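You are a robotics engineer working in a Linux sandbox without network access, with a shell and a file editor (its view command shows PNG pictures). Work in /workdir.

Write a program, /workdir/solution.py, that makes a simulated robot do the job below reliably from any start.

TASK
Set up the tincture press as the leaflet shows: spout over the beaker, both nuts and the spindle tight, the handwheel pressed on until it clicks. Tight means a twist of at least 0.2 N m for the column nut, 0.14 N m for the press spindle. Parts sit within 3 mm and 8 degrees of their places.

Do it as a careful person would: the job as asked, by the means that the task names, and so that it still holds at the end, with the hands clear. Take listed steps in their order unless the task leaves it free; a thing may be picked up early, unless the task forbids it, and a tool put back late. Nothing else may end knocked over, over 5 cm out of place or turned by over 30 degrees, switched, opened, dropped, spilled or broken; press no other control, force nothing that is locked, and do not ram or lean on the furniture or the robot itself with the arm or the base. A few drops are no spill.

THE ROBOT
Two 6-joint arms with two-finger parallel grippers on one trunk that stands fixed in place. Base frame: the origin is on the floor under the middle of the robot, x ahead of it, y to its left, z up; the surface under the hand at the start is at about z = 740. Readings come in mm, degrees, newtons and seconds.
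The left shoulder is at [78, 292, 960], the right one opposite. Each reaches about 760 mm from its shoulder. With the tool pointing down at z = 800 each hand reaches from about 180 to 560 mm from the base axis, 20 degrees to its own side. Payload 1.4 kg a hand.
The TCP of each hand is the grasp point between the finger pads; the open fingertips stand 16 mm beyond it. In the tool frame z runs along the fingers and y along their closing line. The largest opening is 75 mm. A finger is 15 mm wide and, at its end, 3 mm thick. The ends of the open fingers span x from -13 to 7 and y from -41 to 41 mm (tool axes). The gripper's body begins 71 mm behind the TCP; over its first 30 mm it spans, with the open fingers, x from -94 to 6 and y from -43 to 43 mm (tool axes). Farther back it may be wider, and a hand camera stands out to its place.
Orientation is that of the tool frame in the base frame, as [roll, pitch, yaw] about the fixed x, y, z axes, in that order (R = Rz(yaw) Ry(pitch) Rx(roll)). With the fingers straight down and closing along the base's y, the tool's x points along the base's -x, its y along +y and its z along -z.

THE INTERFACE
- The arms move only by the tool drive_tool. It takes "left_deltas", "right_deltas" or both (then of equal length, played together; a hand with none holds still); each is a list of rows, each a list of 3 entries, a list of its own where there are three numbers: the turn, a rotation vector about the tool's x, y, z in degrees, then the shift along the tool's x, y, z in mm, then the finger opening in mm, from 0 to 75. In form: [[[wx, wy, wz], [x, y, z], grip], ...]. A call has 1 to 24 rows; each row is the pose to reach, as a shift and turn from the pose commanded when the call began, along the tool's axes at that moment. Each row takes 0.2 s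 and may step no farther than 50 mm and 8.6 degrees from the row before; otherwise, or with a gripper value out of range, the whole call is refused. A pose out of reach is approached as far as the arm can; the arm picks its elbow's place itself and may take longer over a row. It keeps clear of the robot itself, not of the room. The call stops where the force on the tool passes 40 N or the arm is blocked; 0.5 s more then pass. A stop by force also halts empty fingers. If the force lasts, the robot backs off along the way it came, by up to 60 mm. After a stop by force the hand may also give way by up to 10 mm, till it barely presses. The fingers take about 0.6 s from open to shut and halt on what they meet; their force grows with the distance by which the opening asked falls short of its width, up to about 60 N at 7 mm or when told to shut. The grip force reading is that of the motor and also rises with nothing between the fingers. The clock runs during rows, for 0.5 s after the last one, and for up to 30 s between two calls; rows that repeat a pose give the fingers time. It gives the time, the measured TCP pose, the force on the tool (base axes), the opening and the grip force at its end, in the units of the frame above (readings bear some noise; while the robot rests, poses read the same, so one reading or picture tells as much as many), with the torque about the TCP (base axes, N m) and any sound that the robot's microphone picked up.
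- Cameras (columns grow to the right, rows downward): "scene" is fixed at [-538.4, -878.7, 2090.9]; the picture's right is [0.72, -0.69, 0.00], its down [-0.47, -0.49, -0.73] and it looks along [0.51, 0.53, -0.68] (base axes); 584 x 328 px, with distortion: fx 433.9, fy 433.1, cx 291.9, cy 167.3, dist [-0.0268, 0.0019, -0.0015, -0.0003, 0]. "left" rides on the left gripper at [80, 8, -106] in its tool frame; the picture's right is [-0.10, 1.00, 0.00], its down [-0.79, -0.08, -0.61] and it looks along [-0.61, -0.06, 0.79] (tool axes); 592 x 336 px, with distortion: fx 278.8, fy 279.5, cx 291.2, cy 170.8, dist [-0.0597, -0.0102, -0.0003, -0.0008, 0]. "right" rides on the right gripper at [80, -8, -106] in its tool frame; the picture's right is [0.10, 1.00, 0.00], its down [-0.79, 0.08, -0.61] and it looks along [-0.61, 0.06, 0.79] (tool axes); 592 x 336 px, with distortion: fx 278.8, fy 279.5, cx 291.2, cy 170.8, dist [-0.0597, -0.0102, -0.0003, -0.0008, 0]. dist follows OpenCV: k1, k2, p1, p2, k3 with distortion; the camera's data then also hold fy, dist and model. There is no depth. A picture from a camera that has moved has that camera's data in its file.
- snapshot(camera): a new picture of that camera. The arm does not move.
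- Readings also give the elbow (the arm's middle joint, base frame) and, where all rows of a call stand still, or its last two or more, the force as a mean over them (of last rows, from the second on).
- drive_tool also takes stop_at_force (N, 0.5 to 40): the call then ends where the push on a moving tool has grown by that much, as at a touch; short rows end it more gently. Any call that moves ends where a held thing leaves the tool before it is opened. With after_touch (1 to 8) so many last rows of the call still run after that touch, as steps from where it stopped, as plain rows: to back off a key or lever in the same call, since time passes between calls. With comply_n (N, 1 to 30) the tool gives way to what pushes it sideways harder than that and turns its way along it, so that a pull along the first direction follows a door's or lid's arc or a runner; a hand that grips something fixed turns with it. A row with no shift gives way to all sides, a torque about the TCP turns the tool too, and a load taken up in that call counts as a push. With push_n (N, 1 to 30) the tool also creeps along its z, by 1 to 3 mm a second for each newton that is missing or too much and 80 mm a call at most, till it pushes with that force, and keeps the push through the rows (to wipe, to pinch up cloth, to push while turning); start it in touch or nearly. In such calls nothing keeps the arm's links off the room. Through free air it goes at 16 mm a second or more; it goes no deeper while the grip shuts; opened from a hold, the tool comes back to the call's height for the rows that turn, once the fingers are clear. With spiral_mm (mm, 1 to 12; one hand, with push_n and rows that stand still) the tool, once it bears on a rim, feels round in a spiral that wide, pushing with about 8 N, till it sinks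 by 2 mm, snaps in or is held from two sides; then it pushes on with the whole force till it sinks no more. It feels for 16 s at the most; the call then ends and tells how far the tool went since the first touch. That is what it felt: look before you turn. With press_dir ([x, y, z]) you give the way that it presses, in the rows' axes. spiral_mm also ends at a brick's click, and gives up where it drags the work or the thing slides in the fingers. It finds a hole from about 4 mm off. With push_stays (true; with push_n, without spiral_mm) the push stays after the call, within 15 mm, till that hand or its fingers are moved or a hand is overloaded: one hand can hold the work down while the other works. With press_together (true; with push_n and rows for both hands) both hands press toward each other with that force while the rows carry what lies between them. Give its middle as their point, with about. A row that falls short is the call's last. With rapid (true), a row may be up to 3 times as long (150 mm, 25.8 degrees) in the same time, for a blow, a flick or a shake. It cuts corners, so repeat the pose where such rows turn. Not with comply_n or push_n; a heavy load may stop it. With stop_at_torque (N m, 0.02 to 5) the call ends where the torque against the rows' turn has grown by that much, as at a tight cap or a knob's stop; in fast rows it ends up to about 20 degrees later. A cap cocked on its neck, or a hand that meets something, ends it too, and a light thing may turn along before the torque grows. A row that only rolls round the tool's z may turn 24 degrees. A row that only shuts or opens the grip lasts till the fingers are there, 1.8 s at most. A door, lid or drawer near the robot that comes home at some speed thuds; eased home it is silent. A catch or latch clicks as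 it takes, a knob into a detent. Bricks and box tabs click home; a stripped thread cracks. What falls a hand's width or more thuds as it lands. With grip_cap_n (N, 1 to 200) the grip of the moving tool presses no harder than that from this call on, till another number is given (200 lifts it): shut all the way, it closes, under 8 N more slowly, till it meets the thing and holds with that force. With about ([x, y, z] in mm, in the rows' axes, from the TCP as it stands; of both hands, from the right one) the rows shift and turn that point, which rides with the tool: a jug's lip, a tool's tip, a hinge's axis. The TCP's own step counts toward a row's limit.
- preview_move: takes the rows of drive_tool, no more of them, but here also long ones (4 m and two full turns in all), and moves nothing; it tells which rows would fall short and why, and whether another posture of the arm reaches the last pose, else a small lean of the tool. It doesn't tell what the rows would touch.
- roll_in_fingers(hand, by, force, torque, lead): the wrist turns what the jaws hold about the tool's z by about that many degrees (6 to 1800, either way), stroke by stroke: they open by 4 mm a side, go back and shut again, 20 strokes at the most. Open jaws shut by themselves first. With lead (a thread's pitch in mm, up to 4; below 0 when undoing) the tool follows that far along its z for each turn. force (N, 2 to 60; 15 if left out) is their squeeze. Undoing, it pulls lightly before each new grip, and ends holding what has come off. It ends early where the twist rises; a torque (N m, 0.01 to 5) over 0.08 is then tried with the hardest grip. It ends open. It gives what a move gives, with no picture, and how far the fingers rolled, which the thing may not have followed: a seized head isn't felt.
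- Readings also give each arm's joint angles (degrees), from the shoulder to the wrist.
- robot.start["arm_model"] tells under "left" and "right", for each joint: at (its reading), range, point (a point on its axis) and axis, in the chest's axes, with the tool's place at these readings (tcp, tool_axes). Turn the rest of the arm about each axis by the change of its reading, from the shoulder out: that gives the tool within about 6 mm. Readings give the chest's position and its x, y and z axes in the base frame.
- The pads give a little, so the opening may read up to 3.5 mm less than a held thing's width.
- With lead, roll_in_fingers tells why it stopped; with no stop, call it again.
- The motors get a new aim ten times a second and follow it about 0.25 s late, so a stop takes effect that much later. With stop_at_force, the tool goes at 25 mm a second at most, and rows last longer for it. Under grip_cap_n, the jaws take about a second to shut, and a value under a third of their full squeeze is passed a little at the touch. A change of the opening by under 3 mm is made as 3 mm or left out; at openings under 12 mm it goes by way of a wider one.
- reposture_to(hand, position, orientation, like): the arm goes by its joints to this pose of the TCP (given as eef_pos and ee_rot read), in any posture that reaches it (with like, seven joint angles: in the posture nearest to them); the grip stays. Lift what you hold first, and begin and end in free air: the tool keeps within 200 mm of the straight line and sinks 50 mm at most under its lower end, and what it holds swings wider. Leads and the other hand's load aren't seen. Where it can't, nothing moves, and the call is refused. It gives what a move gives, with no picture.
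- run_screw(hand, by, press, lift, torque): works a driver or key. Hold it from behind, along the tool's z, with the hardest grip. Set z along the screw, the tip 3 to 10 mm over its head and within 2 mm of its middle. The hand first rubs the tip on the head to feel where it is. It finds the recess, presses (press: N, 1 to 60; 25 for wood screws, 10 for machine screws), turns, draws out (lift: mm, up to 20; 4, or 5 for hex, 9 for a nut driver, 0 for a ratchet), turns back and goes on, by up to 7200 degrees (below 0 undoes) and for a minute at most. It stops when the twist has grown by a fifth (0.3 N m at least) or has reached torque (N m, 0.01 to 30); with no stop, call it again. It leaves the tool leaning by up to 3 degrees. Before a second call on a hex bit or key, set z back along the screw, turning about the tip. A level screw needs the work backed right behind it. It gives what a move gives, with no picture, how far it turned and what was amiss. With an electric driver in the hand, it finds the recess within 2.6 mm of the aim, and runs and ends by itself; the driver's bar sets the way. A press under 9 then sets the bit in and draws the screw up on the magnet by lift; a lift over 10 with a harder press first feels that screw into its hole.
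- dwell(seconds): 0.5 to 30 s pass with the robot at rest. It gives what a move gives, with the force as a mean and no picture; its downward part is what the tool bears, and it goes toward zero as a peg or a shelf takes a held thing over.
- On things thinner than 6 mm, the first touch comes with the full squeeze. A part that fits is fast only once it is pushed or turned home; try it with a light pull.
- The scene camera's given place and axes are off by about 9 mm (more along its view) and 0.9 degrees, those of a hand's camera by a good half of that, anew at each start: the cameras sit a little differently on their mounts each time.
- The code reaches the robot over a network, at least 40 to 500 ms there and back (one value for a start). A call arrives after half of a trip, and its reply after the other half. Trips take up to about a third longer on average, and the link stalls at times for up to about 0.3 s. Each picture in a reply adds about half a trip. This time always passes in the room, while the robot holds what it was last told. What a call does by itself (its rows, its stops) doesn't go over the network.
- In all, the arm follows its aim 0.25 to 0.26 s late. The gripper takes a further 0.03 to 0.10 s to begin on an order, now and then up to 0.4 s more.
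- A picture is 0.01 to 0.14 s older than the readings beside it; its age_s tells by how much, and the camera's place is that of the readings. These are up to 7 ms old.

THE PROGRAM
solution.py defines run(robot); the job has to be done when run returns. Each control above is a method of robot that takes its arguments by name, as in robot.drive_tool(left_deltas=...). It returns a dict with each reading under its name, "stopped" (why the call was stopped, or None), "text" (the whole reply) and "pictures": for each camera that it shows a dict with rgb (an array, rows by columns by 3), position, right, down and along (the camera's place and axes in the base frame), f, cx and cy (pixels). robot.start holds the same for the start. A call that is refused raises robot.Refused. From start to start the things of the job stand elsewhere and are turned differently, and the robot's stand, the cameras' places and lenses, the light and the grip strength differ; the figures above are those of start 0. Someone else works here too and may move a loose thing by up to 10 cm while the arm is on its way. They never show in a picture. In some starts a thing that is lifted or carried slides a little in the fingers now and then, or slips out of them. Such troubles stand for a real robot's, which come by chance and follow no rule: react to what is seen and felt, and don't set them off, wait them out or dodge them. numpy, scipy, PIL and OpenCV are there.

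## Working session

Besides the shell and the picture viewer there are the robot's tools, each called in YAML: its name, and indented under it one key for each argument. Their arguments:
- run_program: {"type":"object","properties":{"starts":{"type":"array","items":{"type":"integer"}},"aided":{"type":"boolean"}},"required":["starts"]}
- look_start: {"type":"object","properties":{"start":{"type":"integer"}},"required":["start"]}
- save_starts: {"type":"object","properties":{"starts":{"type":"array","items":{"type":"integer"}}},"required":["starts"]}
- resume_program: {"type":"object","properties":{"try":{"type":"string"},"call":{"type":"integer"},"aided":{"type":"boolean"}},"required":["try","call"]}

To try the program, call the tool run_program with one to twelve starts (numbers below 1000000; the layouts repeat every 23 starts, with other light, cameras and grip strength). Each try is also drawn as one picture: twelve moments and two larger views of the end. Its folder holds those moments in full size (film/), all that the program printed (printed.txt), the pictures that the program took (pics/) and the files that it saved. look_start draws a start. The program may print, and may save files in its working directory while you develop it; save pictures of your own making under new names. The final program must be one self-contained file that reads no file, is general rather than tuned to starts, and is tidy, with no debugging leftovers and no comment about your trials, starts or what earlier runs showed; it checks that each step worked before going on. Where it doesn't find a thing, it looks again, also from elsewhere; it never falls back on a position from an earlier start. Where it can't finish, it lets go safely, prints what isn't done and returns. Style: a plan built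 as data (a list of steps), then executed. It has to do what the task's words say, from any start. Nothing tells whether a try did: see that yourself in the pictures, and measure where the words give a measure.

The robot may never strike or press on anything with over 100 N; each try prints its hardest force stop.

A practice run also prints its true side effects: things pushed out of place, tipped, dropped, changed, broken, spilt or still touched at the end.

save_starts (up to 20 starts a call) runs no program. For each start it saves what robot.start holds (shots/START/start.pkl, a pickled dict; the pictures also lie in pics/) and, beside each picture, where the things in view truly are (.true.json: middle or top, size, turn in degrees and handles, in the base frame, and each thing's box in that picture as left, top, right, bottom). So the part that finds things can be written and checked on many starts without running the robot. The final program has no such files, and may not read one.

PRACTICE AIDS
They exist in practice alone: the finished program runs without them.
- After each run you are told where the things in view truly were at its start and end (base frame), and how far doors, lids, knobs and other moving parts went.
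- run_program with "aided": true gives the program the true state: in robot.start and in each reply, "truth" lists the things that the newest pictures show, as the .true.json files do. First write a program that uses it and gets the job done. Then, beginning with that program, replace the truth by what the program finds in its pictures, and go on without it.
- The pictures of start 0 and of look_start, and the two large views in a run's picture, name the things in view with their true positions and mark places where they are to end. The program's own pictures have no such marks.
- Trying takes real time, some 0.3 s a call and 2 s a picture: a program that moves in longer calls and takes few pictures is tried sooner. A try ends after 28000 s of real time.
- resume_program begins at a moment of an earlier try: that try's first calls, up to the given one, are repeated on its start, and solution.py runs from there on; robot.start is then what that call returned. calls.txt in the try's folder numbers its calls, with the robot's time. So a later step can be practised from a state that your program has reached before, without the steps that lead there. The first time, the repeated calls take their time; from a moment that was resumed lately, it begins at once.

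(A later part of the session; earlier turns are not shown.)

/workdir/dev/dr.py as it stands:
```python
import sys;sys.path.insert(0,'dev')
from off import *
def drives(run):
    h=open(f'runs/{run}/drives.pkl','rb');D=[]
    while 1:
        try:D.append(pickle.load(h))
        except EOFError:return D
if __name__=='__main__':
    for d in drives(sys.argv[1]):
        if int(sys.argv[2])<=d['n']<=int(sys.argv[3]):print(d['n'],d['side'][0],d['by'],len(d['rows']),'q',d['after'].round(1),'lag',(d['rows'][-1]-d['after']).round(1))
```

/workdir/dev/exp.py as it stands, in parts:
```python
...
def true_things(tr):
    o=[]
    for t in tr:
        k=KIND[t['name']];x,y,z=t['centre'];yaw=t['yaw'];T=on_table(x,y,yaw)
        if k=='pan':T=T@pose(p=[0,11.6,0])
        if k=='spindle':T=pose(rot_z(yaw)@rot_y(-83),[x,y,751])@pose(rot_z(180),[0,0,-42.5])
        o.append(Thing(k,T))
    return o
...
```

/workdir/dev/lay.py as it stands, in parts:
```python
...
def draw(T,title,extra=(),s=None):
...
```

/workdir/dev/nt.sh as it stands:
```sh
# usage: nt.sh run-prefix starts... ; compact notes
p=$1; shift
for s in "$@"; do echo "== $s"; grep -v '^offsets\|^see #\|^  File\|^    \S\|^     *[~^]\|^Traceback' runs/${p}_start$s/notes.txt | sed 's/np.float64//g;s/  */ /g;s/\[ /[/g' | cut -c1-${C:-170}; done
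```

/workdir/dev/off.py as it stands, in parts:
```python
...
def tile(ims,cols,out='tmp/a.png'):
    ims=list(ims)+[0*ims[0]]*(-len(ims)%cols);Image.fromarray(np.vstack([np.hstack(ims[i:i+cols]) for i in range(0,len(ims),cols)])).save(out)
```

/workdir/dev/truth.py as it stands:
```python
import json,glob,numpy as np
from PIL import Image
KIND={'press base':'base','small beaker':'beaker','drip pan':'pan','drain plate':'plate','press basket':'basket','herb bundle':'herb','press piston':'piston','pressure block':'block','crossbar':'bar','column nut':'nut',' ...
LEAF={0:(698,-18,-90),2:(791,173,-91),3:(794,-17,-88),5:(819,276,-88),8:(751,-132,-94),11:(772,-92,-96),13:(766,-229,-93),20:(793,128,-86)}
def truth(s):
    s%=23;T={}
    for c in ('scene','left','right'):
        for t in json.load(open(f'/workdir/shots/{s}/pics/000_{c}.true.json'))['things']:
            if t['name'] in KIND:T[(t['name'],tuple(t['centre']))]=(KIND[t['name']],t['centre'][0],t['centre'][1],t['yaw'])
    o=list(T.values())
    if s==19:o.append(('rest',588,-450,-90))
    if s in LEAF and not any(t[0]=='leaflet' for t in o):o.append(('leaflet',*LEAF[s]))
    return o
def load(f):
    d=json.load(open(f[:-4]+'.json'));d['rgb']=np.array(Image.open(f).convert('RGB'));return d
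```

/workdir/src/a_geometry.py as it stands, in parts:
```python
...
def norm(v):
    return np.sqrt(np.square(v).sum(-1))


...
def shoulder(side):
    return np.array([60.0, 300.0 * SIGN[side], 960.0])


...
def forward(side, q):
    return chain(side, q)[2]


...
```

View /workdir/start0/pics/000_scene.png

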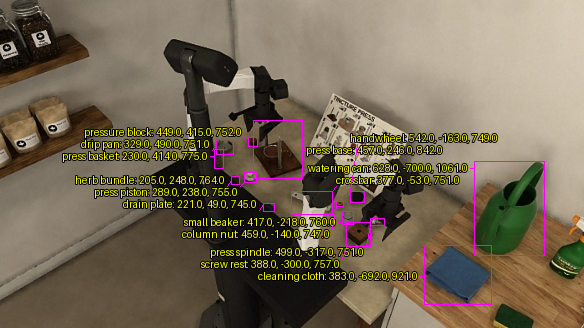

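```bash
cd /workdir && C=150 sh dev/nt.sh 017 0 | grep -v "stroke [2-9]\|stroke 1[0-9]\|wind" | head -90; ls runs/017_start0/ | grep -c "^s"; ls runs/017_start0 | grep "spindle\|wheel" | tr '\n' ' ' | cut -c1-2500
```

```text
== 0
mode 0 {'OPENBLAS_NUM_THREADS': '1', 'OMP_NUM_THREADS': '1'}
 in hand [3.2 0.1 22.3] open 29.8 (48.0, 107.0, 2) s0.70
 cost 0.9
 # 29 hover rel [7.8 4.9 41.8] [0.4 -2.2] s0.79 (231.0, -107.0, 2) pitch 18 reach 383
 # 32 settle 0.5 err 3.7 rel [2.8 -2. 26.9] [-0.1 0.1] s0.78 (216.0, -107.0, 1)
 # 35 settle 0.4 err 1.4 rel [1.3 -0.3 28.9] [0.4 0.1] s0.81 (218.0, -107.0, 0)
 # 38 settle 0.2 err 2.1 rel [1.1 -1.4 30.5] [0.7 0.2] s0.85 (219.0, -107.0, 0)
 # 41 settle 0.1 err 2.4 rel [1.5 -1.7 30.7] [0.6 0. ] s0.82 (220.0, -107.0, 0)
 # 44 touch rel [1.5 -1.8 27.1] [-0.1 -0. ] s0.81 (216.0, -107.0, 0) lag [-0.2 2.1 -0.6 0.1 0. -0.1]
 # 47 press rel [2.1 -1.7 27.1] [0.5 0. ] s0.83 (216.0, -107.0, 1) lag [-0.2 2.1 0.8 -0.3 -0.2 -0.1]
 # 53 settle 0.3 err 1.8 rel [0.6 -1.5 28.5] [0.4 0.1] s0.81 (217.0, -107.0, 0)
 # 56 settle 0.3 err 0.7 rel [0.5 -0.2 32.3] [0.9 0.1] s0.81 (221.0, -107.0, 1)
 # 59 touch rel [0.5 -0.3 25.1] [-0.2 -0.1] s0.84 (214.0, -107.0, 0) lag [-0.2 1.9 -0.4 0.2 0. -0. ]
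 # 62 press rel [1.2 -1. 16.3] [-0.3 -0. ] s0.85 (205.0, -107.0, 0) lag [-0.1 0.9 -0. 0.6 -0.3 -0.1]
 # 65 down rel [0.6 -0.5 0.4] [0.5 -0.1] s0.85 (189.0, -107.0, 1)
 # 70 placed rel [1.6 -0.9 0.5] [-0.4 0. ] s0.69 (189.0, -107.0, 0)
DONE bar 97.3
 in hand [8.6 0.1 16.5] open 26.4 (44.0, -107.0, 1) s0.73
 sweep 120.0 255.0
 # 87 hover rel [1. -8.1 24.4] [-2. 0.4] s0.71 (226.0, -33.0, 1) pitch 44 reach 373
 # 90 settle 0.3 err 1.9 rel [-1.6 -1.1 12.6] [-0. -0.5] s0.70 (214.0, -32.0, 2)
 # 93 settle 0.2 err 0.2 rel [0.2 -0.2 14.2] [0.1 -0.8] s0.70 (216.0, -32.0, 2)
 # 96 touch rel [0.5 -0.1 8. ] [-0.3 0.2] s0.68 (210.0, -33.0, 0) lag [-0. 2.1 -0.2 0.1 0.1 0.1]
 # 99 press rel [0.7 -0.2 7.9] [-0.3 -0.1] s0.67 (210.0, -33.0, 0) lag [0. 1.4 1. 1.5 -1.7 0.5]
 # 102 first rel [-2.6 0.1 7.2] [-0.7 -1. ] s0.83 (210.0, -171.0, 0)
 # 104 pull rose 0.1 rel [-2.8 0.1 7.4] [-0.7 -0.8] s0.79 (210.0, -171.0, 0)
 regrip pitch 20 172.5 307.5
 #112 stroke 0 total 135 lag 0.1 Tz 0.06 [-0.4 1.9 -0.4 0.6 2.5 -1.3] zh 5.3 rel [0.3 -0.3 7.1] [0.4 -0. ] s0.89 (210.0, -165.0, 0)
 #118 stroke 1 total 270 lag 0.3 Tz 0.09 [-0.2 1.8 -0.7 0.9 0.7 -1.1] zh 3.5 rel [0.1 -0.1 6.6] [1.2 0.4] s0.90 (210.0, 59.0, 0)
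DONE nut 518.6
 in hand [6.1 0.1 17.8] open 26.7 (47.0, 166.0, 1) s0.87
 sweep 52.5 187.5
 # 252 hover rel [4.2 3.7 25.6] [0.5 -1.2] s0.83 (228.0, -100.0, 1) pitch 35 reach 400
 # 255 settle 0.1 err 1.6 rel [-0. -1.6 12.2] [0.5 -0.4] s0.87 (216.0, -100.0, 2)
 # 258 settle 0.2 err 0.7 rel [0.6 -0.1 15.2] [1.1 0. ] s0.89 (217.0, -100.0, 2)
 # 261 touch rel [1.1 -0.6 8.8] [0.1 0. ] s0.94 (212.0, -100.0, 2) lag [-0.2 2.2 -0.3 0.2 0.1 -0.1]
 # 264 press rel [1.8 -1.2 8.5] [0.3 -0. ] s0.91 (212.0, -100.0, 2) lag [-0.1 1.8 0.8 1.4 -1.2 0.1]
 # 267 first rel [-1.3 0.6 6.9] [0.2 -0.3] s0.89 (210.0, 112.0, 0)
 # 269 pull rose 0.6 rel [-2.1 0. 7.4] [0.2 -0.3] s0.92 (210.0, 112.0, 0)
 regrip pitch 30 217.5 352.5
 #277 stroke 0 total 135 lag -0.0 Tz 0.08 [-0.2 2.2 -0.7 0.7 1.5 -1. ] zh 6.3 rel [0.5 1.2 7.2] [0.8 0.1] s0.89 (210.0, 112.0, 0)
 #283 stroke 1 total 270 lag 0.8 Tz 0.06 [-0.3 1.8 -0.3 1.5 0.2 -1.2] zh 4.5 rel [-0.1 0.9 6.5] [0.5 1.2] s0.95 (210.0, -23.0, 0)
DONE nut 988.0
 in hand [60.9 0.2 21.6] open 24.8 (57.0, -171.0, 83) s0.78
 sweep -60.0 22.5
 # 457 hover rel [-10.4 2.1 32.7] [2.7 2.6] s0.72 (243.0, -66.0, 2) pitch 77 reach 659
 # 460 settle 0.6 err 1.6 rel [-1.3 -1. 31.7] [0.1 0.3] s0.77 (242.0, -65.0, 3)
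 # 463 settle 0.3 err 0.9 rel [-0.3 -0.9 29.4] [-0.2 -0.1] s0.73 (240.0, -65.0, 4)
 # 466 touch rel [0. -0.5 21.5] [0.4 0.4] s0.69 (232.0, -65.0, 3) lag [0.1 1.2 0.2 -0.2 0. 0.1]
 # 469 press rel [0.3 -1. 14.9] [-0.1 1.4] s0.62 (226.0, -66.0, 0) lag [-0.4 1.1 0.8 4. -0.1 0.3]
 # 472 down rel [0.8 -1.5 15.1] [-0.9 1.3] s0.67 (226.0, -65.0, 0)
 # 475 first rel [-1.4 -1.3 14.1] [0.8 2.6] s0.63 (224.0, -147.0, 0)
 # 477 pull rose 0.0 rel [-2.6 0.9 14.4] [1.9 4.3] s0.69 (224.0, -148.0, 0)
 regrip pitch 90 -75.0 37.5
 #485 stroke 0 total 82 lag 1.3 Tz 0.08 [0.4 3.4 -0.3 4.2 0.2 1.8] zh 19.3 rel [1.4 -0.2 15.1] [-0.1 -0.1] s0.52 (224.0, -146.0, 0)
 #491 stroke 1 total 195 lag -0.0 Tz 0.08 [0.1 3.1 -0.8 3.4 -0.1 0.4] zh 12.8 rel [1.2 -0.4 14. ] [-0.1 -1. ] s0.62 (223.0, 104.0, 0)
DONE spindle 1622.1
 in hand [10.6 1.3 18.3] open 56.4 (42.0, -32.0, 1) s0.68
 cost 0.1
 # 697 hover rel [-3. -3.6 38.1] [-1.3 -1. ] s0.65 (286.0, 5.0, 3) pitch 47 reach 374
 # 700 settle 0.1 err 0.5 rel [-0.5 0.5 17.9] [-0.2 -0.8] s0.81 (265.0, 6.0, 2)
 # 703 touch rel [0.9 1.5 6.1] [1. 0.7] s0.71 (255.0, 6.0, 1) lag [-0. 1.3 0.1 0.1 -0.2 0.1]
 # 706 press rel [0.2 2.5 -0.7] [1. 0.3] s0.66 (249.0, 7.0, 1) lag [0.1 0. 0.8 3.2 -0.4 0.2]
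 # 709 press 7 rel [0.4 2.8 -3. ] [1.2 0.4] s0.66 (246.0, 7.0, 1) [-0.3, -0.9, 3.2]
 # 712 press 11 rel [0.7 2.6 -3.3] [1.2 0.1] s0.64 (246.0, 7.0, 2) [0.7, -0.7, 8.6]
 # 715 press 15 rel [0.8 2.8 -3.8] [1.3 0.4] s0.69 (246.0, 7.0, 2) [2.9, 0.1, 13.7]
 # 716 drive_tool heard: snap
 # 718 press 20 rel [1.2 3.2 -4.6] [1.5 0.7] s0.67 (245.0, 7.0, 1) [1.8, -1.1, 15.4]
 # 719 drive_tool stops so far: 1 | stopped in row 12 (left hand): the arm was blocked; the commanded pose is now the measured one
FAILED wheel stopped in row 12 (left hand): the arm was blocked; the commanded pose is now the measured one 1684.1
 # 720 drive_tool stops so far: 1
 recover no free path
<run_path>.Setback: stopped in row 12 (left hand): the arm was blocked; the commanded pose is now the measured one

161
o426_spindle_r.jpg o428_spindle_r.jpg o431_spindle_r.jpg o434_spindle_r.jpg o437_spindle_r.jpg o441_spindle_r.jpg o444_spindle_r.jpg o446_spindle_r.jpg o449_spindle_r.jpg o452_spindle_r.jpg o457_spindle_l.jpg o457_spindle_r.jpg o460_spindle_l.jpg o460_spindle_r.jpg o463_spindle_l.jpg o463_spindle_r.jpg o466_spindle_l.jpg o466_spindle_r.jpg o469_spindle_l.jpg o469_spindle_r.jpg o472_spindle_l.jpg o472_spindle_r.jpg o475_spindle_r.jpg o477_spindle_r.jpg o483_spindle_r.jpg o485_spindle_r.jpg o491_spindle_r.jpg o497_spindle_r.jpg o502_spindle_r.jpg o508_spindle_r.jpg o514_spindle_r.jpg o520_spindle_r.jpg o526_spindle_r.jpg o532_spindle_r.jpg o538_spindle_r.jpg o544_spindle_r.jpg o550_spindle_r.jpg o556_spindle_r.jpg o562_spindle_r.jpg o568_spindle_r.jpg o574_spindle_r.jpg o580_spindle_r.jpg o586_spindle_r.jpg o592_spindle_r.jpg o598_spindle_r.jpg o604_spindle_r.jpg o610_spindle_r.jpg o616_spindle_r.jpg o622_spindle_r.jpg o628_spindle_r.jpg o634_spindle_r.jpg o640_spindle_r.jpg o646_spindle_r.jpg o652_spindle_r.jpg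 o658_spindle_r.jpg o664_spindle_r.jpg o670_spindle_r.jpg o676_spindle_r.jpg o679_spindle_r.jpg o685_wheel_l.jpg o687_wheel_l.jpg o690_wheel_l.jpg o693_wheel_l.jpg o697_wheel_l.jpg o697_wheel_r.jpg o700_wheel_l.jpg o700_wheel_r.jpg o703_wheel_l.jpg o703_wheel_r.jpg o706_wheel_l.jpg o706_wheel_r.jpg o709_wheel_l.jpg o709_wheel_r.jpg o712_wheel_l.jpg o712_wheel_r.jpg o715_wheel_l.jpg o715_wheel_r.jpg o718_wheel_l.jpg o718_wheel_r.jpg 
```

```bash
cd /workdir && python - <<'E'
import sys;sys.path.insert(0,'dev')
from lay import *
tile([draw(true_things(s),str(s),s=s) for s in range(23)],4)
E
```

```text
(no output)
```

View /workdir/tmp/a.png

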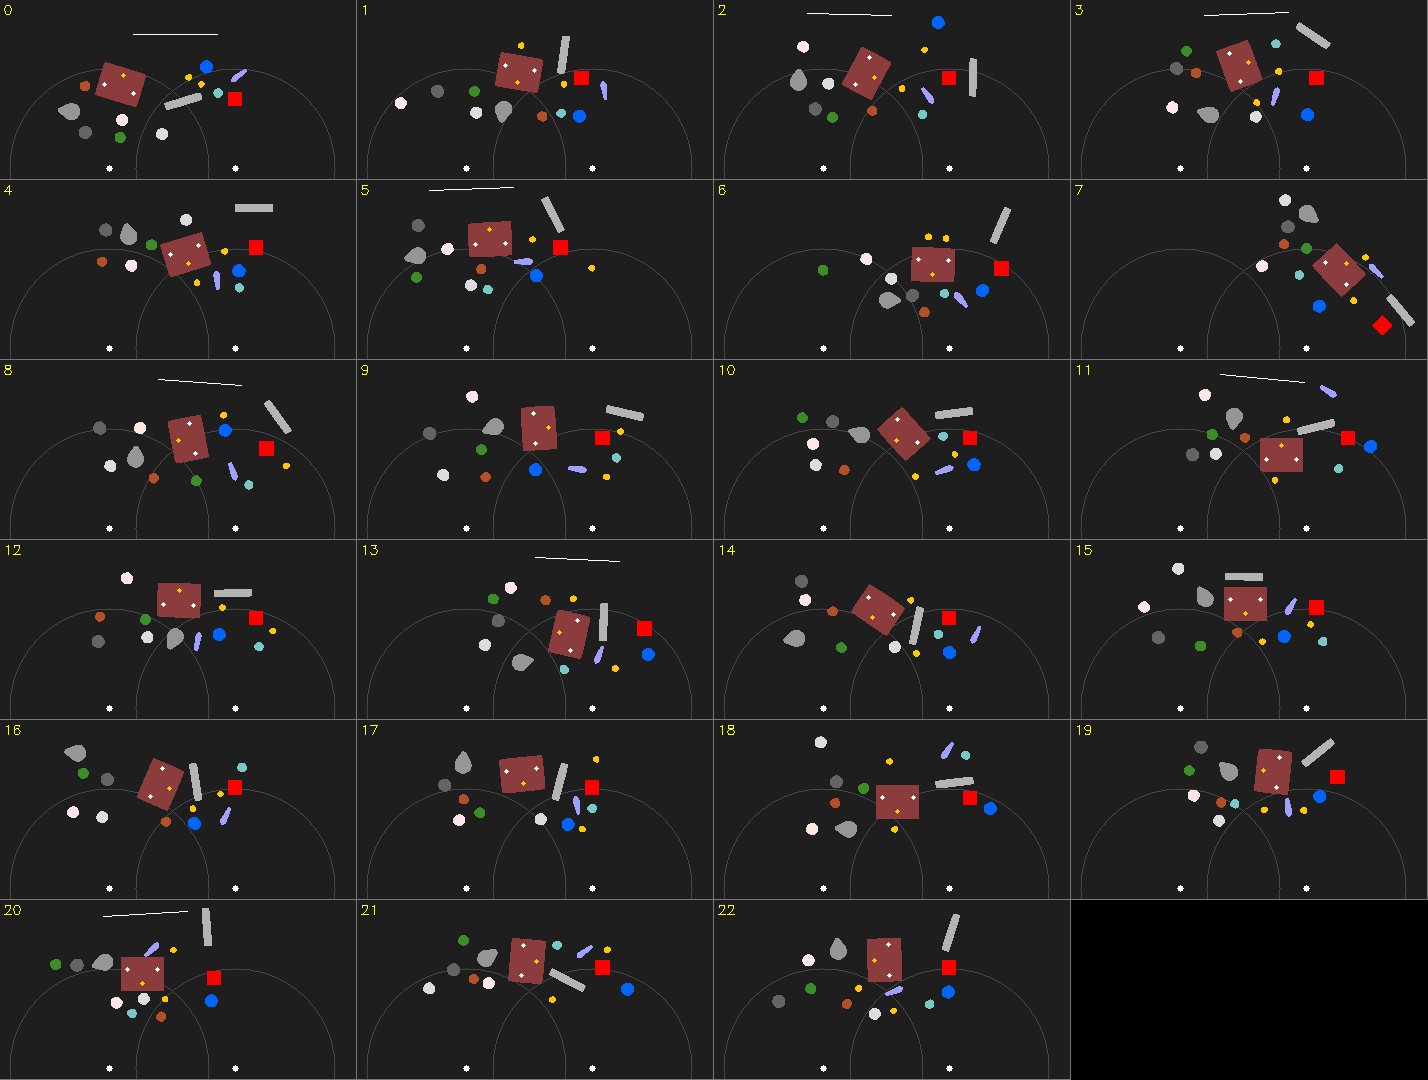

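```bash
cd /workdir && grep -l "spiral\|push_n\|roll_in" dev/*.py; grep -n -i "drag\|tow\|column" dev/x[1-6]*.py dev/e[1-3].py | cut -c1-330 | head -20; grep -l -i "drag\|tow" runs/*/notes.txt
```

```text
dev/x1.py:28:        base.spread=(6,6,0,0,0,6);a=L;c=apply(base.pose,[-72,22,150]);note('column',c)
dev/x5a.py:11:    cols=sorted(COLUMNS,key=lambda c:apply(base.pose,np.r_[c,0])[0])
```

```bash
cd /workdir && sed -n 22,37p dev/x1.py | cut -c1-420; ls runs/006_start1 runs/007_start1 runs/008_start1 | head -60 | tr '\n' ' '; cat runs/00[678]_start1/notes.txt runs/00[678]_start1/printed.txt 2>/dev/null | grep -i -A14 "^column" | cut -c1-220 | head -40
```

```text
    else:
        jump(L,park[L]);jump(R,park[R])
        T=hand_pose([430,-20+330,755],0,20);T[:3,3]=[520,330,755];jump(L,raised(T,80),grip=0);glide(L,raised(T,8),shake=True);st(L,'above',T)
        for d in (0,-5,-10,-20,-30,-15,0):
            q=L.joints_for(raised(T,d));L.run([q]+L.shaken(q));st(L,f'press {d}',T)
        glide(L,raised(T,120));jump(L,park[L],grip=75)
        base.spread=(6,6,0,0,0,6);a=L;c=apply(base.pose,[-72,22,150]);note('column',c)
        G=hand_pose(c,-35,40);jump(a,raised(shifted(G,-40*heading(-35)),60),grip=50);see('col',[a],[base],5)
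        G=hand_pose(apply(base.pose,[-72,22,150]),-35,40);glide(a,G,shake=True);a.rest(5,0);st(a,'shut',G);see('col',[a],[base],5)
        def follow(tag,T,**k):
            rel=inverse(a.pose)@base.pose;glide(a,T,speed=8,hold=2,**k);st(a,tag,T);P=a.pose@rel;base.local=on_table(*P[:2,3],yaw_of(P));base.spread=(6,6,3,3,3,6);see(tag,[a],[base],12,turns=span(15,1.5))
        follow('pull',shifted(G,[-40,0,0]));follow('pull',shifted(G,[-80,0,0]));G=shifted(G,[-80,0,0])
        for ang in (20,40,15):follow('turn',turned(G,ang,G[:3,3]))
        G=turned(G,15,G[:3,3]);follow('side',shifted(G,[0,50,0]));G=shifted(G,[0,50,0])
        for z in (10,20,30):follow('lift',raised(G,z))
        follow('down',G);a.rest(4,50);glide(a,raised(shifted(a.pose,-40*heading(-20)),70));jump(a,park[a]);see('end',[a],[base],12)
runs/006_start1: calls.txt film film.png pics printed.txt solution.py  runs/007_start1: calls.txt film film.png log.pkl pics printed.txt solution.py  runs/008_start1: calls.txt film film.png log.pkl pics printed.txt solution.py 
```

```bash
cd /workdir && grep -l "column" runs/00*/printed.txt; grep -h -A40 "^column" runs/00*/printed.txt | cut -c1-260 | head -44
```

```text
runs/004_start1/printed.txt
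```

```bash
cd /workdir && grep -A40 "column" runs/004_start1/printed.txt | cut -c1-240 | head -44
```

```text
[{'name': 'press base', 'centre': [514.0, 48.0, 842.0], 'size': [200.0, 156.0, 205.0], 'yaw': -100.0, 'tilt': 0, 'foot_top_z': [740.0, 945.0]}, {'name': 'small beaker', 'centre': [320.0, -152.0, 760.0], 'size': [40.0, 40.0, 40.0], 'yaw': -1
 left t 1.0 cmd [ 400.  200. 1080.] err [-37.6  20.7 -57.5] rerr [-0.2 -2.4 -0.7] F [-4.6, 1.2, -3.0] q [13.1, 17.3, 0.0, 74.5, 85.8, 90.4, 12.5] open 74.9
time_s: 1.0
left_eef_pos: [362.4, 220.7, 1022.5]
left_ee_rot: [-179.8, 2.4, 179.3]
left_ft_force: [-4.6, 1.2, -3.0]
left_torque: [-0.01, -0.04, -0.06]
left_opening: 74.9
left_grasp_force: 0.1
left_joint angles: [13.1, 17.3, 0.0, 74.5, 85.8, 90.4, 12.5]
left_elbow: [155.9, 278.1, 1212.2]
left hand out of reach, approached as far as the arm can: row 2 (row 2: joint 4 at its end (1 is at the shoulder); short by 7.0 mm and 0.0 degrees)
right_eef_pos: [290.4, -414.2, 971.5]
right_ee_rot: [-180.0, -1.1, 179.5]
right_ft_force: [1.3, -0.2, 1.3]
right_torque: [0.02, 0.01, -0.02]
right_opening: 74.9
right_grasp_force: 0.1
right_joint angles: [-22.5, 6.4, 0.0, 99.9, 74.7, 90.4, -22.0]
right_elbow: [105.9, -319.0, 1222.0]
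left joints allow a turn about the tool's z of: [140.0, -110.0]
chest position: [-0.1, 0.0, 960.3]
chest axes: [[1.0, 0.0, 0.0], [0.0, 1.0, 0.0], [0.0, 0.0, 1.0]]
[]
 left t 3.0 cmd [ 640.  120. 1080.] err [-55.4  23.9 -57.7] rerr [-0.5  1.4  0.2] F [-0.9, 0.8, 2.5] q [17.8, 28.4, 0.0, 70.4, 32.8, 95.5, 5.8] open 74.9
 left t 4.6 cmd [ 640.   -0. 1080.] err [-46.8  18.2 -52.4] rerr [-0.5 -1.4 -1.5] F [-7.9, 5.6, -3.7] q [31.1, 44.3, 0.0, 44.7, 41.1, 105.0, 12.6] open 74.9
 left t 5.9 cmd [ 640. -100. 1080.] err [-45.1  81.3 -55.3] rerr [-0.7 -1.5 -1.3] F [-5.0, 3.4, -1.2] q [34.4, 57.4, 0.0, 21.0, 52.4, 107.6, 15.1] open 74.9
 left t 7.9 cmd [ 620.  120. 1000.] err [-53.4  90.4 -75.3] rerr [0.9 2.8 1.7] F [6.1, -0.5, -0.8] q [10.5, 24.4, 0.0, 97.7, 10.8, 92.0, 1.2] open 74.9
 left t 9.5 cmd [ 620.   -0. 1000.] err [-48.9  80.1 -53.1] rerr [-0.5 -1.4 -2. ] F [-6.4, 2.2, -2.1] q [25.7, 30.2, 0.0, 86.5, 12.7, 100.6, 8.8] open 74.9
 left t 11.0 cmd [ 620. -100. 1000.] err [-48.6  77.8 -48.2] rerr [-1.2 -1.9 -2. ] F [-7.0, 5.4, -2.1] q [36.1, 42.8, 0.0, 64.9, 22.6, 108.3, 15.9] open 74.9
taken
[{'name': 'press base', 'centre': [516.0, 47.0, 842.0], 'size': [200.0, 156.0, 205.0], 'yaw': -100.0, 'tilt': 0, 'foot_top_z': [740.0, 945.0]}, {'name': 'small beaker', 'centre': [320.0, -152.0, 760.0], 'size': [40.0, 40.0, 40.0], 'yaw': -1
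```

```bash
cd /workdir && grep -l " pull" runs/*/printed.txt runs/*/notes.txt; grep -h " pull\| turn\| side\| lift\| shut\| down" $(grep -l " pull" runs/00*/printed.txt runs/00*/notes.txt 2>/dev/null) | cut -c1-250 | head -30; ls runs/009_start2 runs/009_start1 | tr '\n' ' ' | cut -c1-900
```

```text
runs/011_start17/notes.txt
runs/017_start0/notes.txt
runs/017_start13/notes.txt
runs/017_start23/notes.txt
runs/017_start7/notes.txt
runs/009_start1: calls.txt film film.png log.pkl pics printed.txt solution.py  runs/009_start2: calls.txt film film.png log.pkl pics printed.txt solution.py 
```

```bash
cd /workdir && grep -h -i "pull\|turn\|side\|lift\|shut\|down" runs/009_start2/printed.txt runs/009_start1/printed.txt | cut -c1-250 | head -30; echo; grep -v "^see\|^offs" runs/011_start17/notes.txt | cut -c1-230 | head -30; grep -n "pull" dev/x[2-6]*.py | cut -c1-500
```

```text
above # 18 t 25.4 l at [517.2 329.6 761.9] err [-2.8 -0.4  6.9] defl [-0.   0.   0.1 -0.4  0.  -0.1] F [-1.5, 0.0, 0.0] [-0.01, -0.03, -0.01] open 0.0 36.0
press 0 # 19 t 28.3 l at [517.  330.4 759.9] err [-3.   0.4  4.9] defl [ 0.   0.9  0.1 -1.2 -0.1 -0.1] F [-3.1, -1.0, 3.8] [0.05, 0.0, 0.0] open 0.0 35.6
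press -5 # 20 t 31.1 l at [516.9 330.4 759.8] err [-3.1  0.4  4.8] defl [ 0.1  1.6  0.1 -1.7  0.  -0.2] F [-2.3, 0.0, 5.0] [0.04, 0.08, 0.02] open 0.0 36.0
press -10 # 21 t 34.0 l at [516.9 328.8 759.5] err [-3.1 -1.2  4.5] defl [-0.1  2.1  0.3 -2.6  0.  -0.2] F [-1.6, 1.0, 9.1] [0.0, 0.09, 0.01] open 0.0 35.6
press -20 # 22 t 36.9 l at [516.9 329.3 759.1] err [-3.1 -0.7  4.1] defl [-0.1  3.5  0.3 -3.9 -0.3 -0.3] F [-8.4, -1.3, 11.9] [0.06, -0.01, -0.03] open 0.0 36.1
press -30 # 23 t 39.7 l at [516.8 330.2 758.5] err [-3.2  0.2  3.5] defl [ 0.   4.5  1.  -6.  -0.2 -0.2] F [-7.8, -1.7, 16.8] [0.01, 0.01, -0.02] open 0.0 36.2
press -15 # 24 t 42.6 l at [516.8 329.5 759.1] err [-3.2 -0.5  4.1] defl [-0.1  2.8  0.4 -3.3 -0.2 -0.3] F [-7.0, -0.7, 10.4] [0.04, 0.0, 0.04] open 0.0 35.4
press 0 # 25 t 45.4 l at [516.9 329.  759.9] err [-3.1 -1.   4.9] defl [-0.1  0.9  0.1 -1.1  0.1 -0.1] F [-3.6, 0.7, 4.0] [0.03, -0.01, 0.02] open 0.0 35.8
column [615.3 107.3 890. ]
shut # 31 t 59.3 l at [616.3 106.2 883.4] err [-2.4  0.2 -6.6] defl [ 0.1 -0.4 -0.2 -0.   0.3 -0.1] F [1.2, -0.4, 0.1] [-0.06, 0.04, -0.14] open 15.5 51.9
pull # 33 t 62.0 l at [593.2 115.8 882.6] err [14.5  9.8 -7.4] defl [ 1.3 -2.3  1.   2.6 -1.4 -0.2] F [11.8, -1.4, -0.1] [-0.26, 0.09, 0.01] open 15.5 52.5
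pull # 35 t 65.2 l at [550.1 125.4 882.2] err [11.5 19.4 -7.8] defl [ 1.9 -1.5  0.1  1.7 -2.8 -0.9] F [8.5, 2.6, -1.9] [-0.35, 0.09, 0.03] open 15.9 52.0
turn # 37 t 67.6 l at [543.1 125.7 882.1] err [ 4.4 19.7 -7.9] defl [ 1.9 -1.2 -0.6  0.5 -1.2  1.3] F [1.1, 4.7, -2.2] [-0.44, 0.16, -0.33] open 15.5 52.0
turn # 39 t 69.7 l at [530.8 125.9 881.9] err [-7.9 19.9 -8.1] defl [ 1.6  0.9 -1.5 -1.7 -0.4  0.9] F [-5.8, 8.0, -0.7] [-0.62, -0.02, -0.33] open 15.5 52.1
turn # 41 t 72.1 l at [533.5 123.9 882.2] err [-5.1 17.9 -7.8] defl [ 0.6 -0.3  0.3 -3.5 -3.3 -1.6] F [1.1, 0.2, 2.9] [-0.12, 0.0, 0.3] open 15.5 51.9
side # 43 t 74.7 l at [533.3 132.1 882.2] err [ -5.3 -23.9  -7.8] defl [-2.2 -1.7  0.5  1.   2.  -0.8] F [6.1, -7.2, -3.2] [0.26, -0.12, 0.14] open 15.2 52.3
lift # 45 t 77.0 l at [530.2 136.9 882.3] err [ -8.5 -19.1 -17.7] defl [-1.8 -2.5 -1.2  1.9  2.8 -0.2] F [1.3, -5.6, -7.7] [0.01, -0.24, -0.08] open 14.8 51.8
lift # 47 t 79.6 l at [526.6 142.3 882.7] err [-12.  -13.7 -27.3] defl [-1.4 -3.1 -1.7  1.4  2.6 -0.3] F [1.1, -4.6, -8.3] [-0.03, -0.21, 0.01] open 14.8 51.9
lift # 49 t 82.3 l at [518.4 151.1 882.6] err [-20.2  -4.9 -37.4] defl [-1.  -3.6 -2.  -1.   1.5 -0.3] F [-1.2, -1.6, -11.0] [-0.02, -0.17, 0.01] open 14.8 51.4
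down # 51 t 84.5 l at [518.2 151.8 880.9] err [-20.5  -4.2  -9.1] defl [-1.  -0.6  0.9 -5.5  1.6 -0.3] F [0.8, -3.8, 2.9] [0.24, 0.09, 0.04] open 14.8 52.0
```

```bash
cd /workdir && cat > tmp/sag.py <<'E'
import sys;sys.path.insert(0,'dev')
from dr import *
for run in sorted(glob.glob('runs/01[67]_start*')):
    run=run[5:]
    try:D=drives(run)
    except Exception as e:continue
    S={}
    for d in D:
        if d['by']=='settle':
            q=d['after'];T=forward(d['side'],q);r=norm(T[:2,3]-shoulder(d['side'])[:2])
            S.setdefault((d['side'][0],d['held'] or '-'),[]).append(np.r_[q-d['rows'][-1],r,T[2,3]])
    for k,v in sorted(S.items()):
        v=np.array(v)
        if len(v)>=3:print(run,*k,len(v),'med',np.median(v,0).round(2),'sd',v.std(0)[:6].round(2))
E
python tmp/sag.py | sed 's/  */ /g' | cut -c1-150
```

```text
017_start0 l - 35 med [ 0.01 0.17 0.14 -0. -0.03 0.06 394.7 958.4 ] sd [0.07 0.15 0.18 0.17 0.1 0.12]
017_start0 l bar 6 med [ 0. 0.94 0.65 -0.04 -0.28 -0.1 378.75 969.75] sd [0.03 0.1 0.11 0.06 0.08 0.08]
017_start0 l nut 4 med [ 0.01 0.32 0.3 0.21 -0.23 0.13 383.09 967.1 ] sd [0.01 0.05 0.1 0.12 0.13 0.07]
017_start0 r - 33 med [ 0.04 0.28 0.08 0.14 0.1 -0.11 670.81 980.6 ] sd [0.04 0.2 0.35 0.24 0.08 0.12]
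017_start0 r spindle 3 med [ -0.01 1.01 0.32 1.14 0.26 0.07 666.01 1011.6 ] sd [0.02 0.35 0.23 0.68 0.25 0.07]
017_start13 r - 10 med [ 0.07 0.08 0.21 0.02 0.01 -0.01 293.95 861.1 ] sd [0.07 0.18 0.12 0.15 0.07 0.13]
017_start13 r bar 5 med [ 0.03 0.9 0.65 0.8 -0.26 0.08 353.41 970.4 ] sd [0.05 0.03 0.04 0.2 0.04 0.07]
017_start13 r nut 5 med [ 0.12 0.26 0.16 0.18 0.07 -0.02 419.27 974.5 ] sd [0.06 0.04 0.04 0.08 0.14 0.04]
017_start13 r spindle 3 med [ 0.11 0.42 0.28 0.18 -0.34 -0.11 351.73 1004.4 ] sd [0.01 0.2 0.41 0.27 0.91 0.17]
017_start14 r bar 4 med [ -0. 0.99 -0.07 1.69 0.52 -0.01 582.26 965.95] sd [0.03 0.62 0.37 0.52 0.38 0.07]
017_start23 l - 38 med [ -0.03 0.24 0.08 -0. 0.14 0.11 395.49 958. ] sd [0.18 0.19 0.26 0.33 0.42 0.24]
017_start23 l bar 4 med [ 0.05 1.07 0.53 -0.04 -0.23 0.06 380.98 965.55] sd [0.04 0.17 0.08 0.1 0.09 0.03]
017_start23 l nut 7 med [ -0.04 0.42 0.14 -0.25 0.55 0.13 397.44 968.1 ] sd [0.11 0.09 0.13 0.32 0.56 0.1 ]
017_start23 r - 34 med [ 0.37 0.51 -1.47 0.89 0.06 -0.37 674.01 984.35] sd [0.06 0.35 0.58 0.43 0.09 0.16]
017_start23 r spindle 5 med [ 0.45 1.29 -0.78 0.9 0.51 -0.24 665.68 1015.5 ] sd [0.02 0.45 0.22 0.4 0.25 0.1 ]
017_start6 r bar 4 med [ -0. 0.75 0.69 -0.04 1.04 0.11 424.82 975.55] sd [0.05 0.2 0.18 0.2 0.21 0.06]
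017_start7 r - 20 med [ 0.01 0.18 0.25 -0.09 0.19 0.08 354.37 962.3 ] sd [0.07 0.16 0.14 0.09 0.07 0.08]
017_start7 r bar 3 med [ -0.05 0.78 0.66 0.23 0.42 -0.08 376.46 969.6 ] sd [0.04 0.28 0.17 0.07 0.03 0.07]
017_start7 r nut 3 med [ 0.07 0.22 0.44 0. -0.1 0.16 358.89 976.7 ] sd [0.06 0.1 0.07 0.1 0.09 0.11]
017_start7 r spindle 4 med [ -0.03 0.35 0.19 1.28 0.95 -0.22 373.92 1009.95] sd [0.06 0.13 0.2 0.64 0.9 1.41]
017_start8 r bar 11 med [ 0.01 1.02 0.74 1.37 -0.2 -0.03 468.48 976.5 ] sd [0.04 0.2 0.14 0.18 0.08 0.04]
```

```bash
cd /workdir && python - <<'E'
import sys;sys.path.insert(0,'dev')
from off import *
ims=[]
for s,idx in ((0,(0,1,3,4)),(7,(1,3,5,7)),(18,(0,1,6,7))):
    fs=[f for f in sorted(glob.glob(f'runs/010_start{s}/pics/*.png')) if '000_' not in f]
    for i in idx: ims.append(np.array(Image.open(fs[i+2]).convert('RGB'))[::-1,::-1])
tile(ims,3)
E
tail -22 runs/010_start0/solution.py | cut -c1-260; for r in runs/01[1-7]*; do echo -n "$(basename $r):$(ls $r/pics/*.png | wc -l) "; done
```

```text
    def both(Q,hold=1):
        n=max(a.need(q) for a,q in zip(arms,Q))
        return drive([[a.c+(q-a.c)*(i+1)/n for i in range(n)]+[q]*hold for a,q in zip(arms,Q)])
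    LOG.append(dict(tag='start',start=robot.start))
    for L,R in (((337,460,-30,0),(337,-140,-30,0)),((380,300,-35,3),(380,-380,-75,8)),((230,330,10,0),(300,-300,-25,0)),((360,310,50,2),(210,-440,15,0)),((337,140,25,0),(337,-460,30,0))):
        r=both([solve(h,hand_pose([x,y,1000],yaw,pit)) for h,(x,y,yaw,pit) in zip(SIGN,(L,R))])
        if r['stopped']:print('STOP',r['stopped'])
        for h in SIGN:
            s=robot.snapshot(camera=h);LOG.append(dict(tag='pic',h=h,read={k:v for k,v in r.items() if k not in('pictures','truth')},snap={k:v for k,v in s.items() if k!='pictures'},pic=s['pictures'][h]))
    Q0=[solve('left',hand_pose([450,200,1020],-20,30)),solve('right',hand_pose([430,-230,1020],20,25))]
    both(Q0);rng=np.random.default_rng();d=np.array([.5,1.2,1.05,1.15,.78,.72])
    V={1:np.linspace(2.5,.8,8)*(-1)**np.arange(8),2:np.linspace(4,1,8)*(-1)**np.arange(8),3:np.linspace(1.6,.7,12)*np.cos(np.arange(12)*np.pi/2),4:np.linspace(3,.8,14)*(-1)**np.arange(14),5:np.linspace(1.5,.7,9)*np.array([1,1,-1,-1,1,1,-1,-1,1]),6:np.linspace(
    for rep in range(2):
        for v in range(7):
            Q=[q+rng.uniform(-2.5,2.5,6) for q in Q0];P=[]
            for a,q in zip(arms,Q):
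                if v==0:
                    e=q+np.sign(q-a.c)*[.25,.7,.65,.7,.5,.5];P.append([(a.c+e)/2,e,e])
                else:P.append([(a.c+q)/2,q]+[q+k*d*[1,1,-1,1,1,1] for k in V[v]]+[q])
            r=drive(P)
            for a,q in zip(arms,Q):LOG.append(dict(tag='dither',v=v,h=a.h,err=rq(r,a.h)-q,q=q))
    pickle.dump(LOG,open('log.pkl','wb'))
011_start17:24 011_start6:25 012_start1:33 012_start14:39 012_start20:12 012_start6:82 013_start1:12 013_start13:41 013_start21:24 013_start7:90 014_start0:63 014_start12:15 014_start13:60 014_start21:74 014_start6:15 014_start7:43 015_start3:3 016_start0:4 016_start13:4 016_start14:4 016_start21:4 016_start23:4 016_start29:4 016_start36:4 016_start6:4 016_start7:4 016_start8:4 017_start0:209 017_start13:134 017_start14:31 017_start23:206 017_start6:45 017_start7:108 017_start8:57 
```

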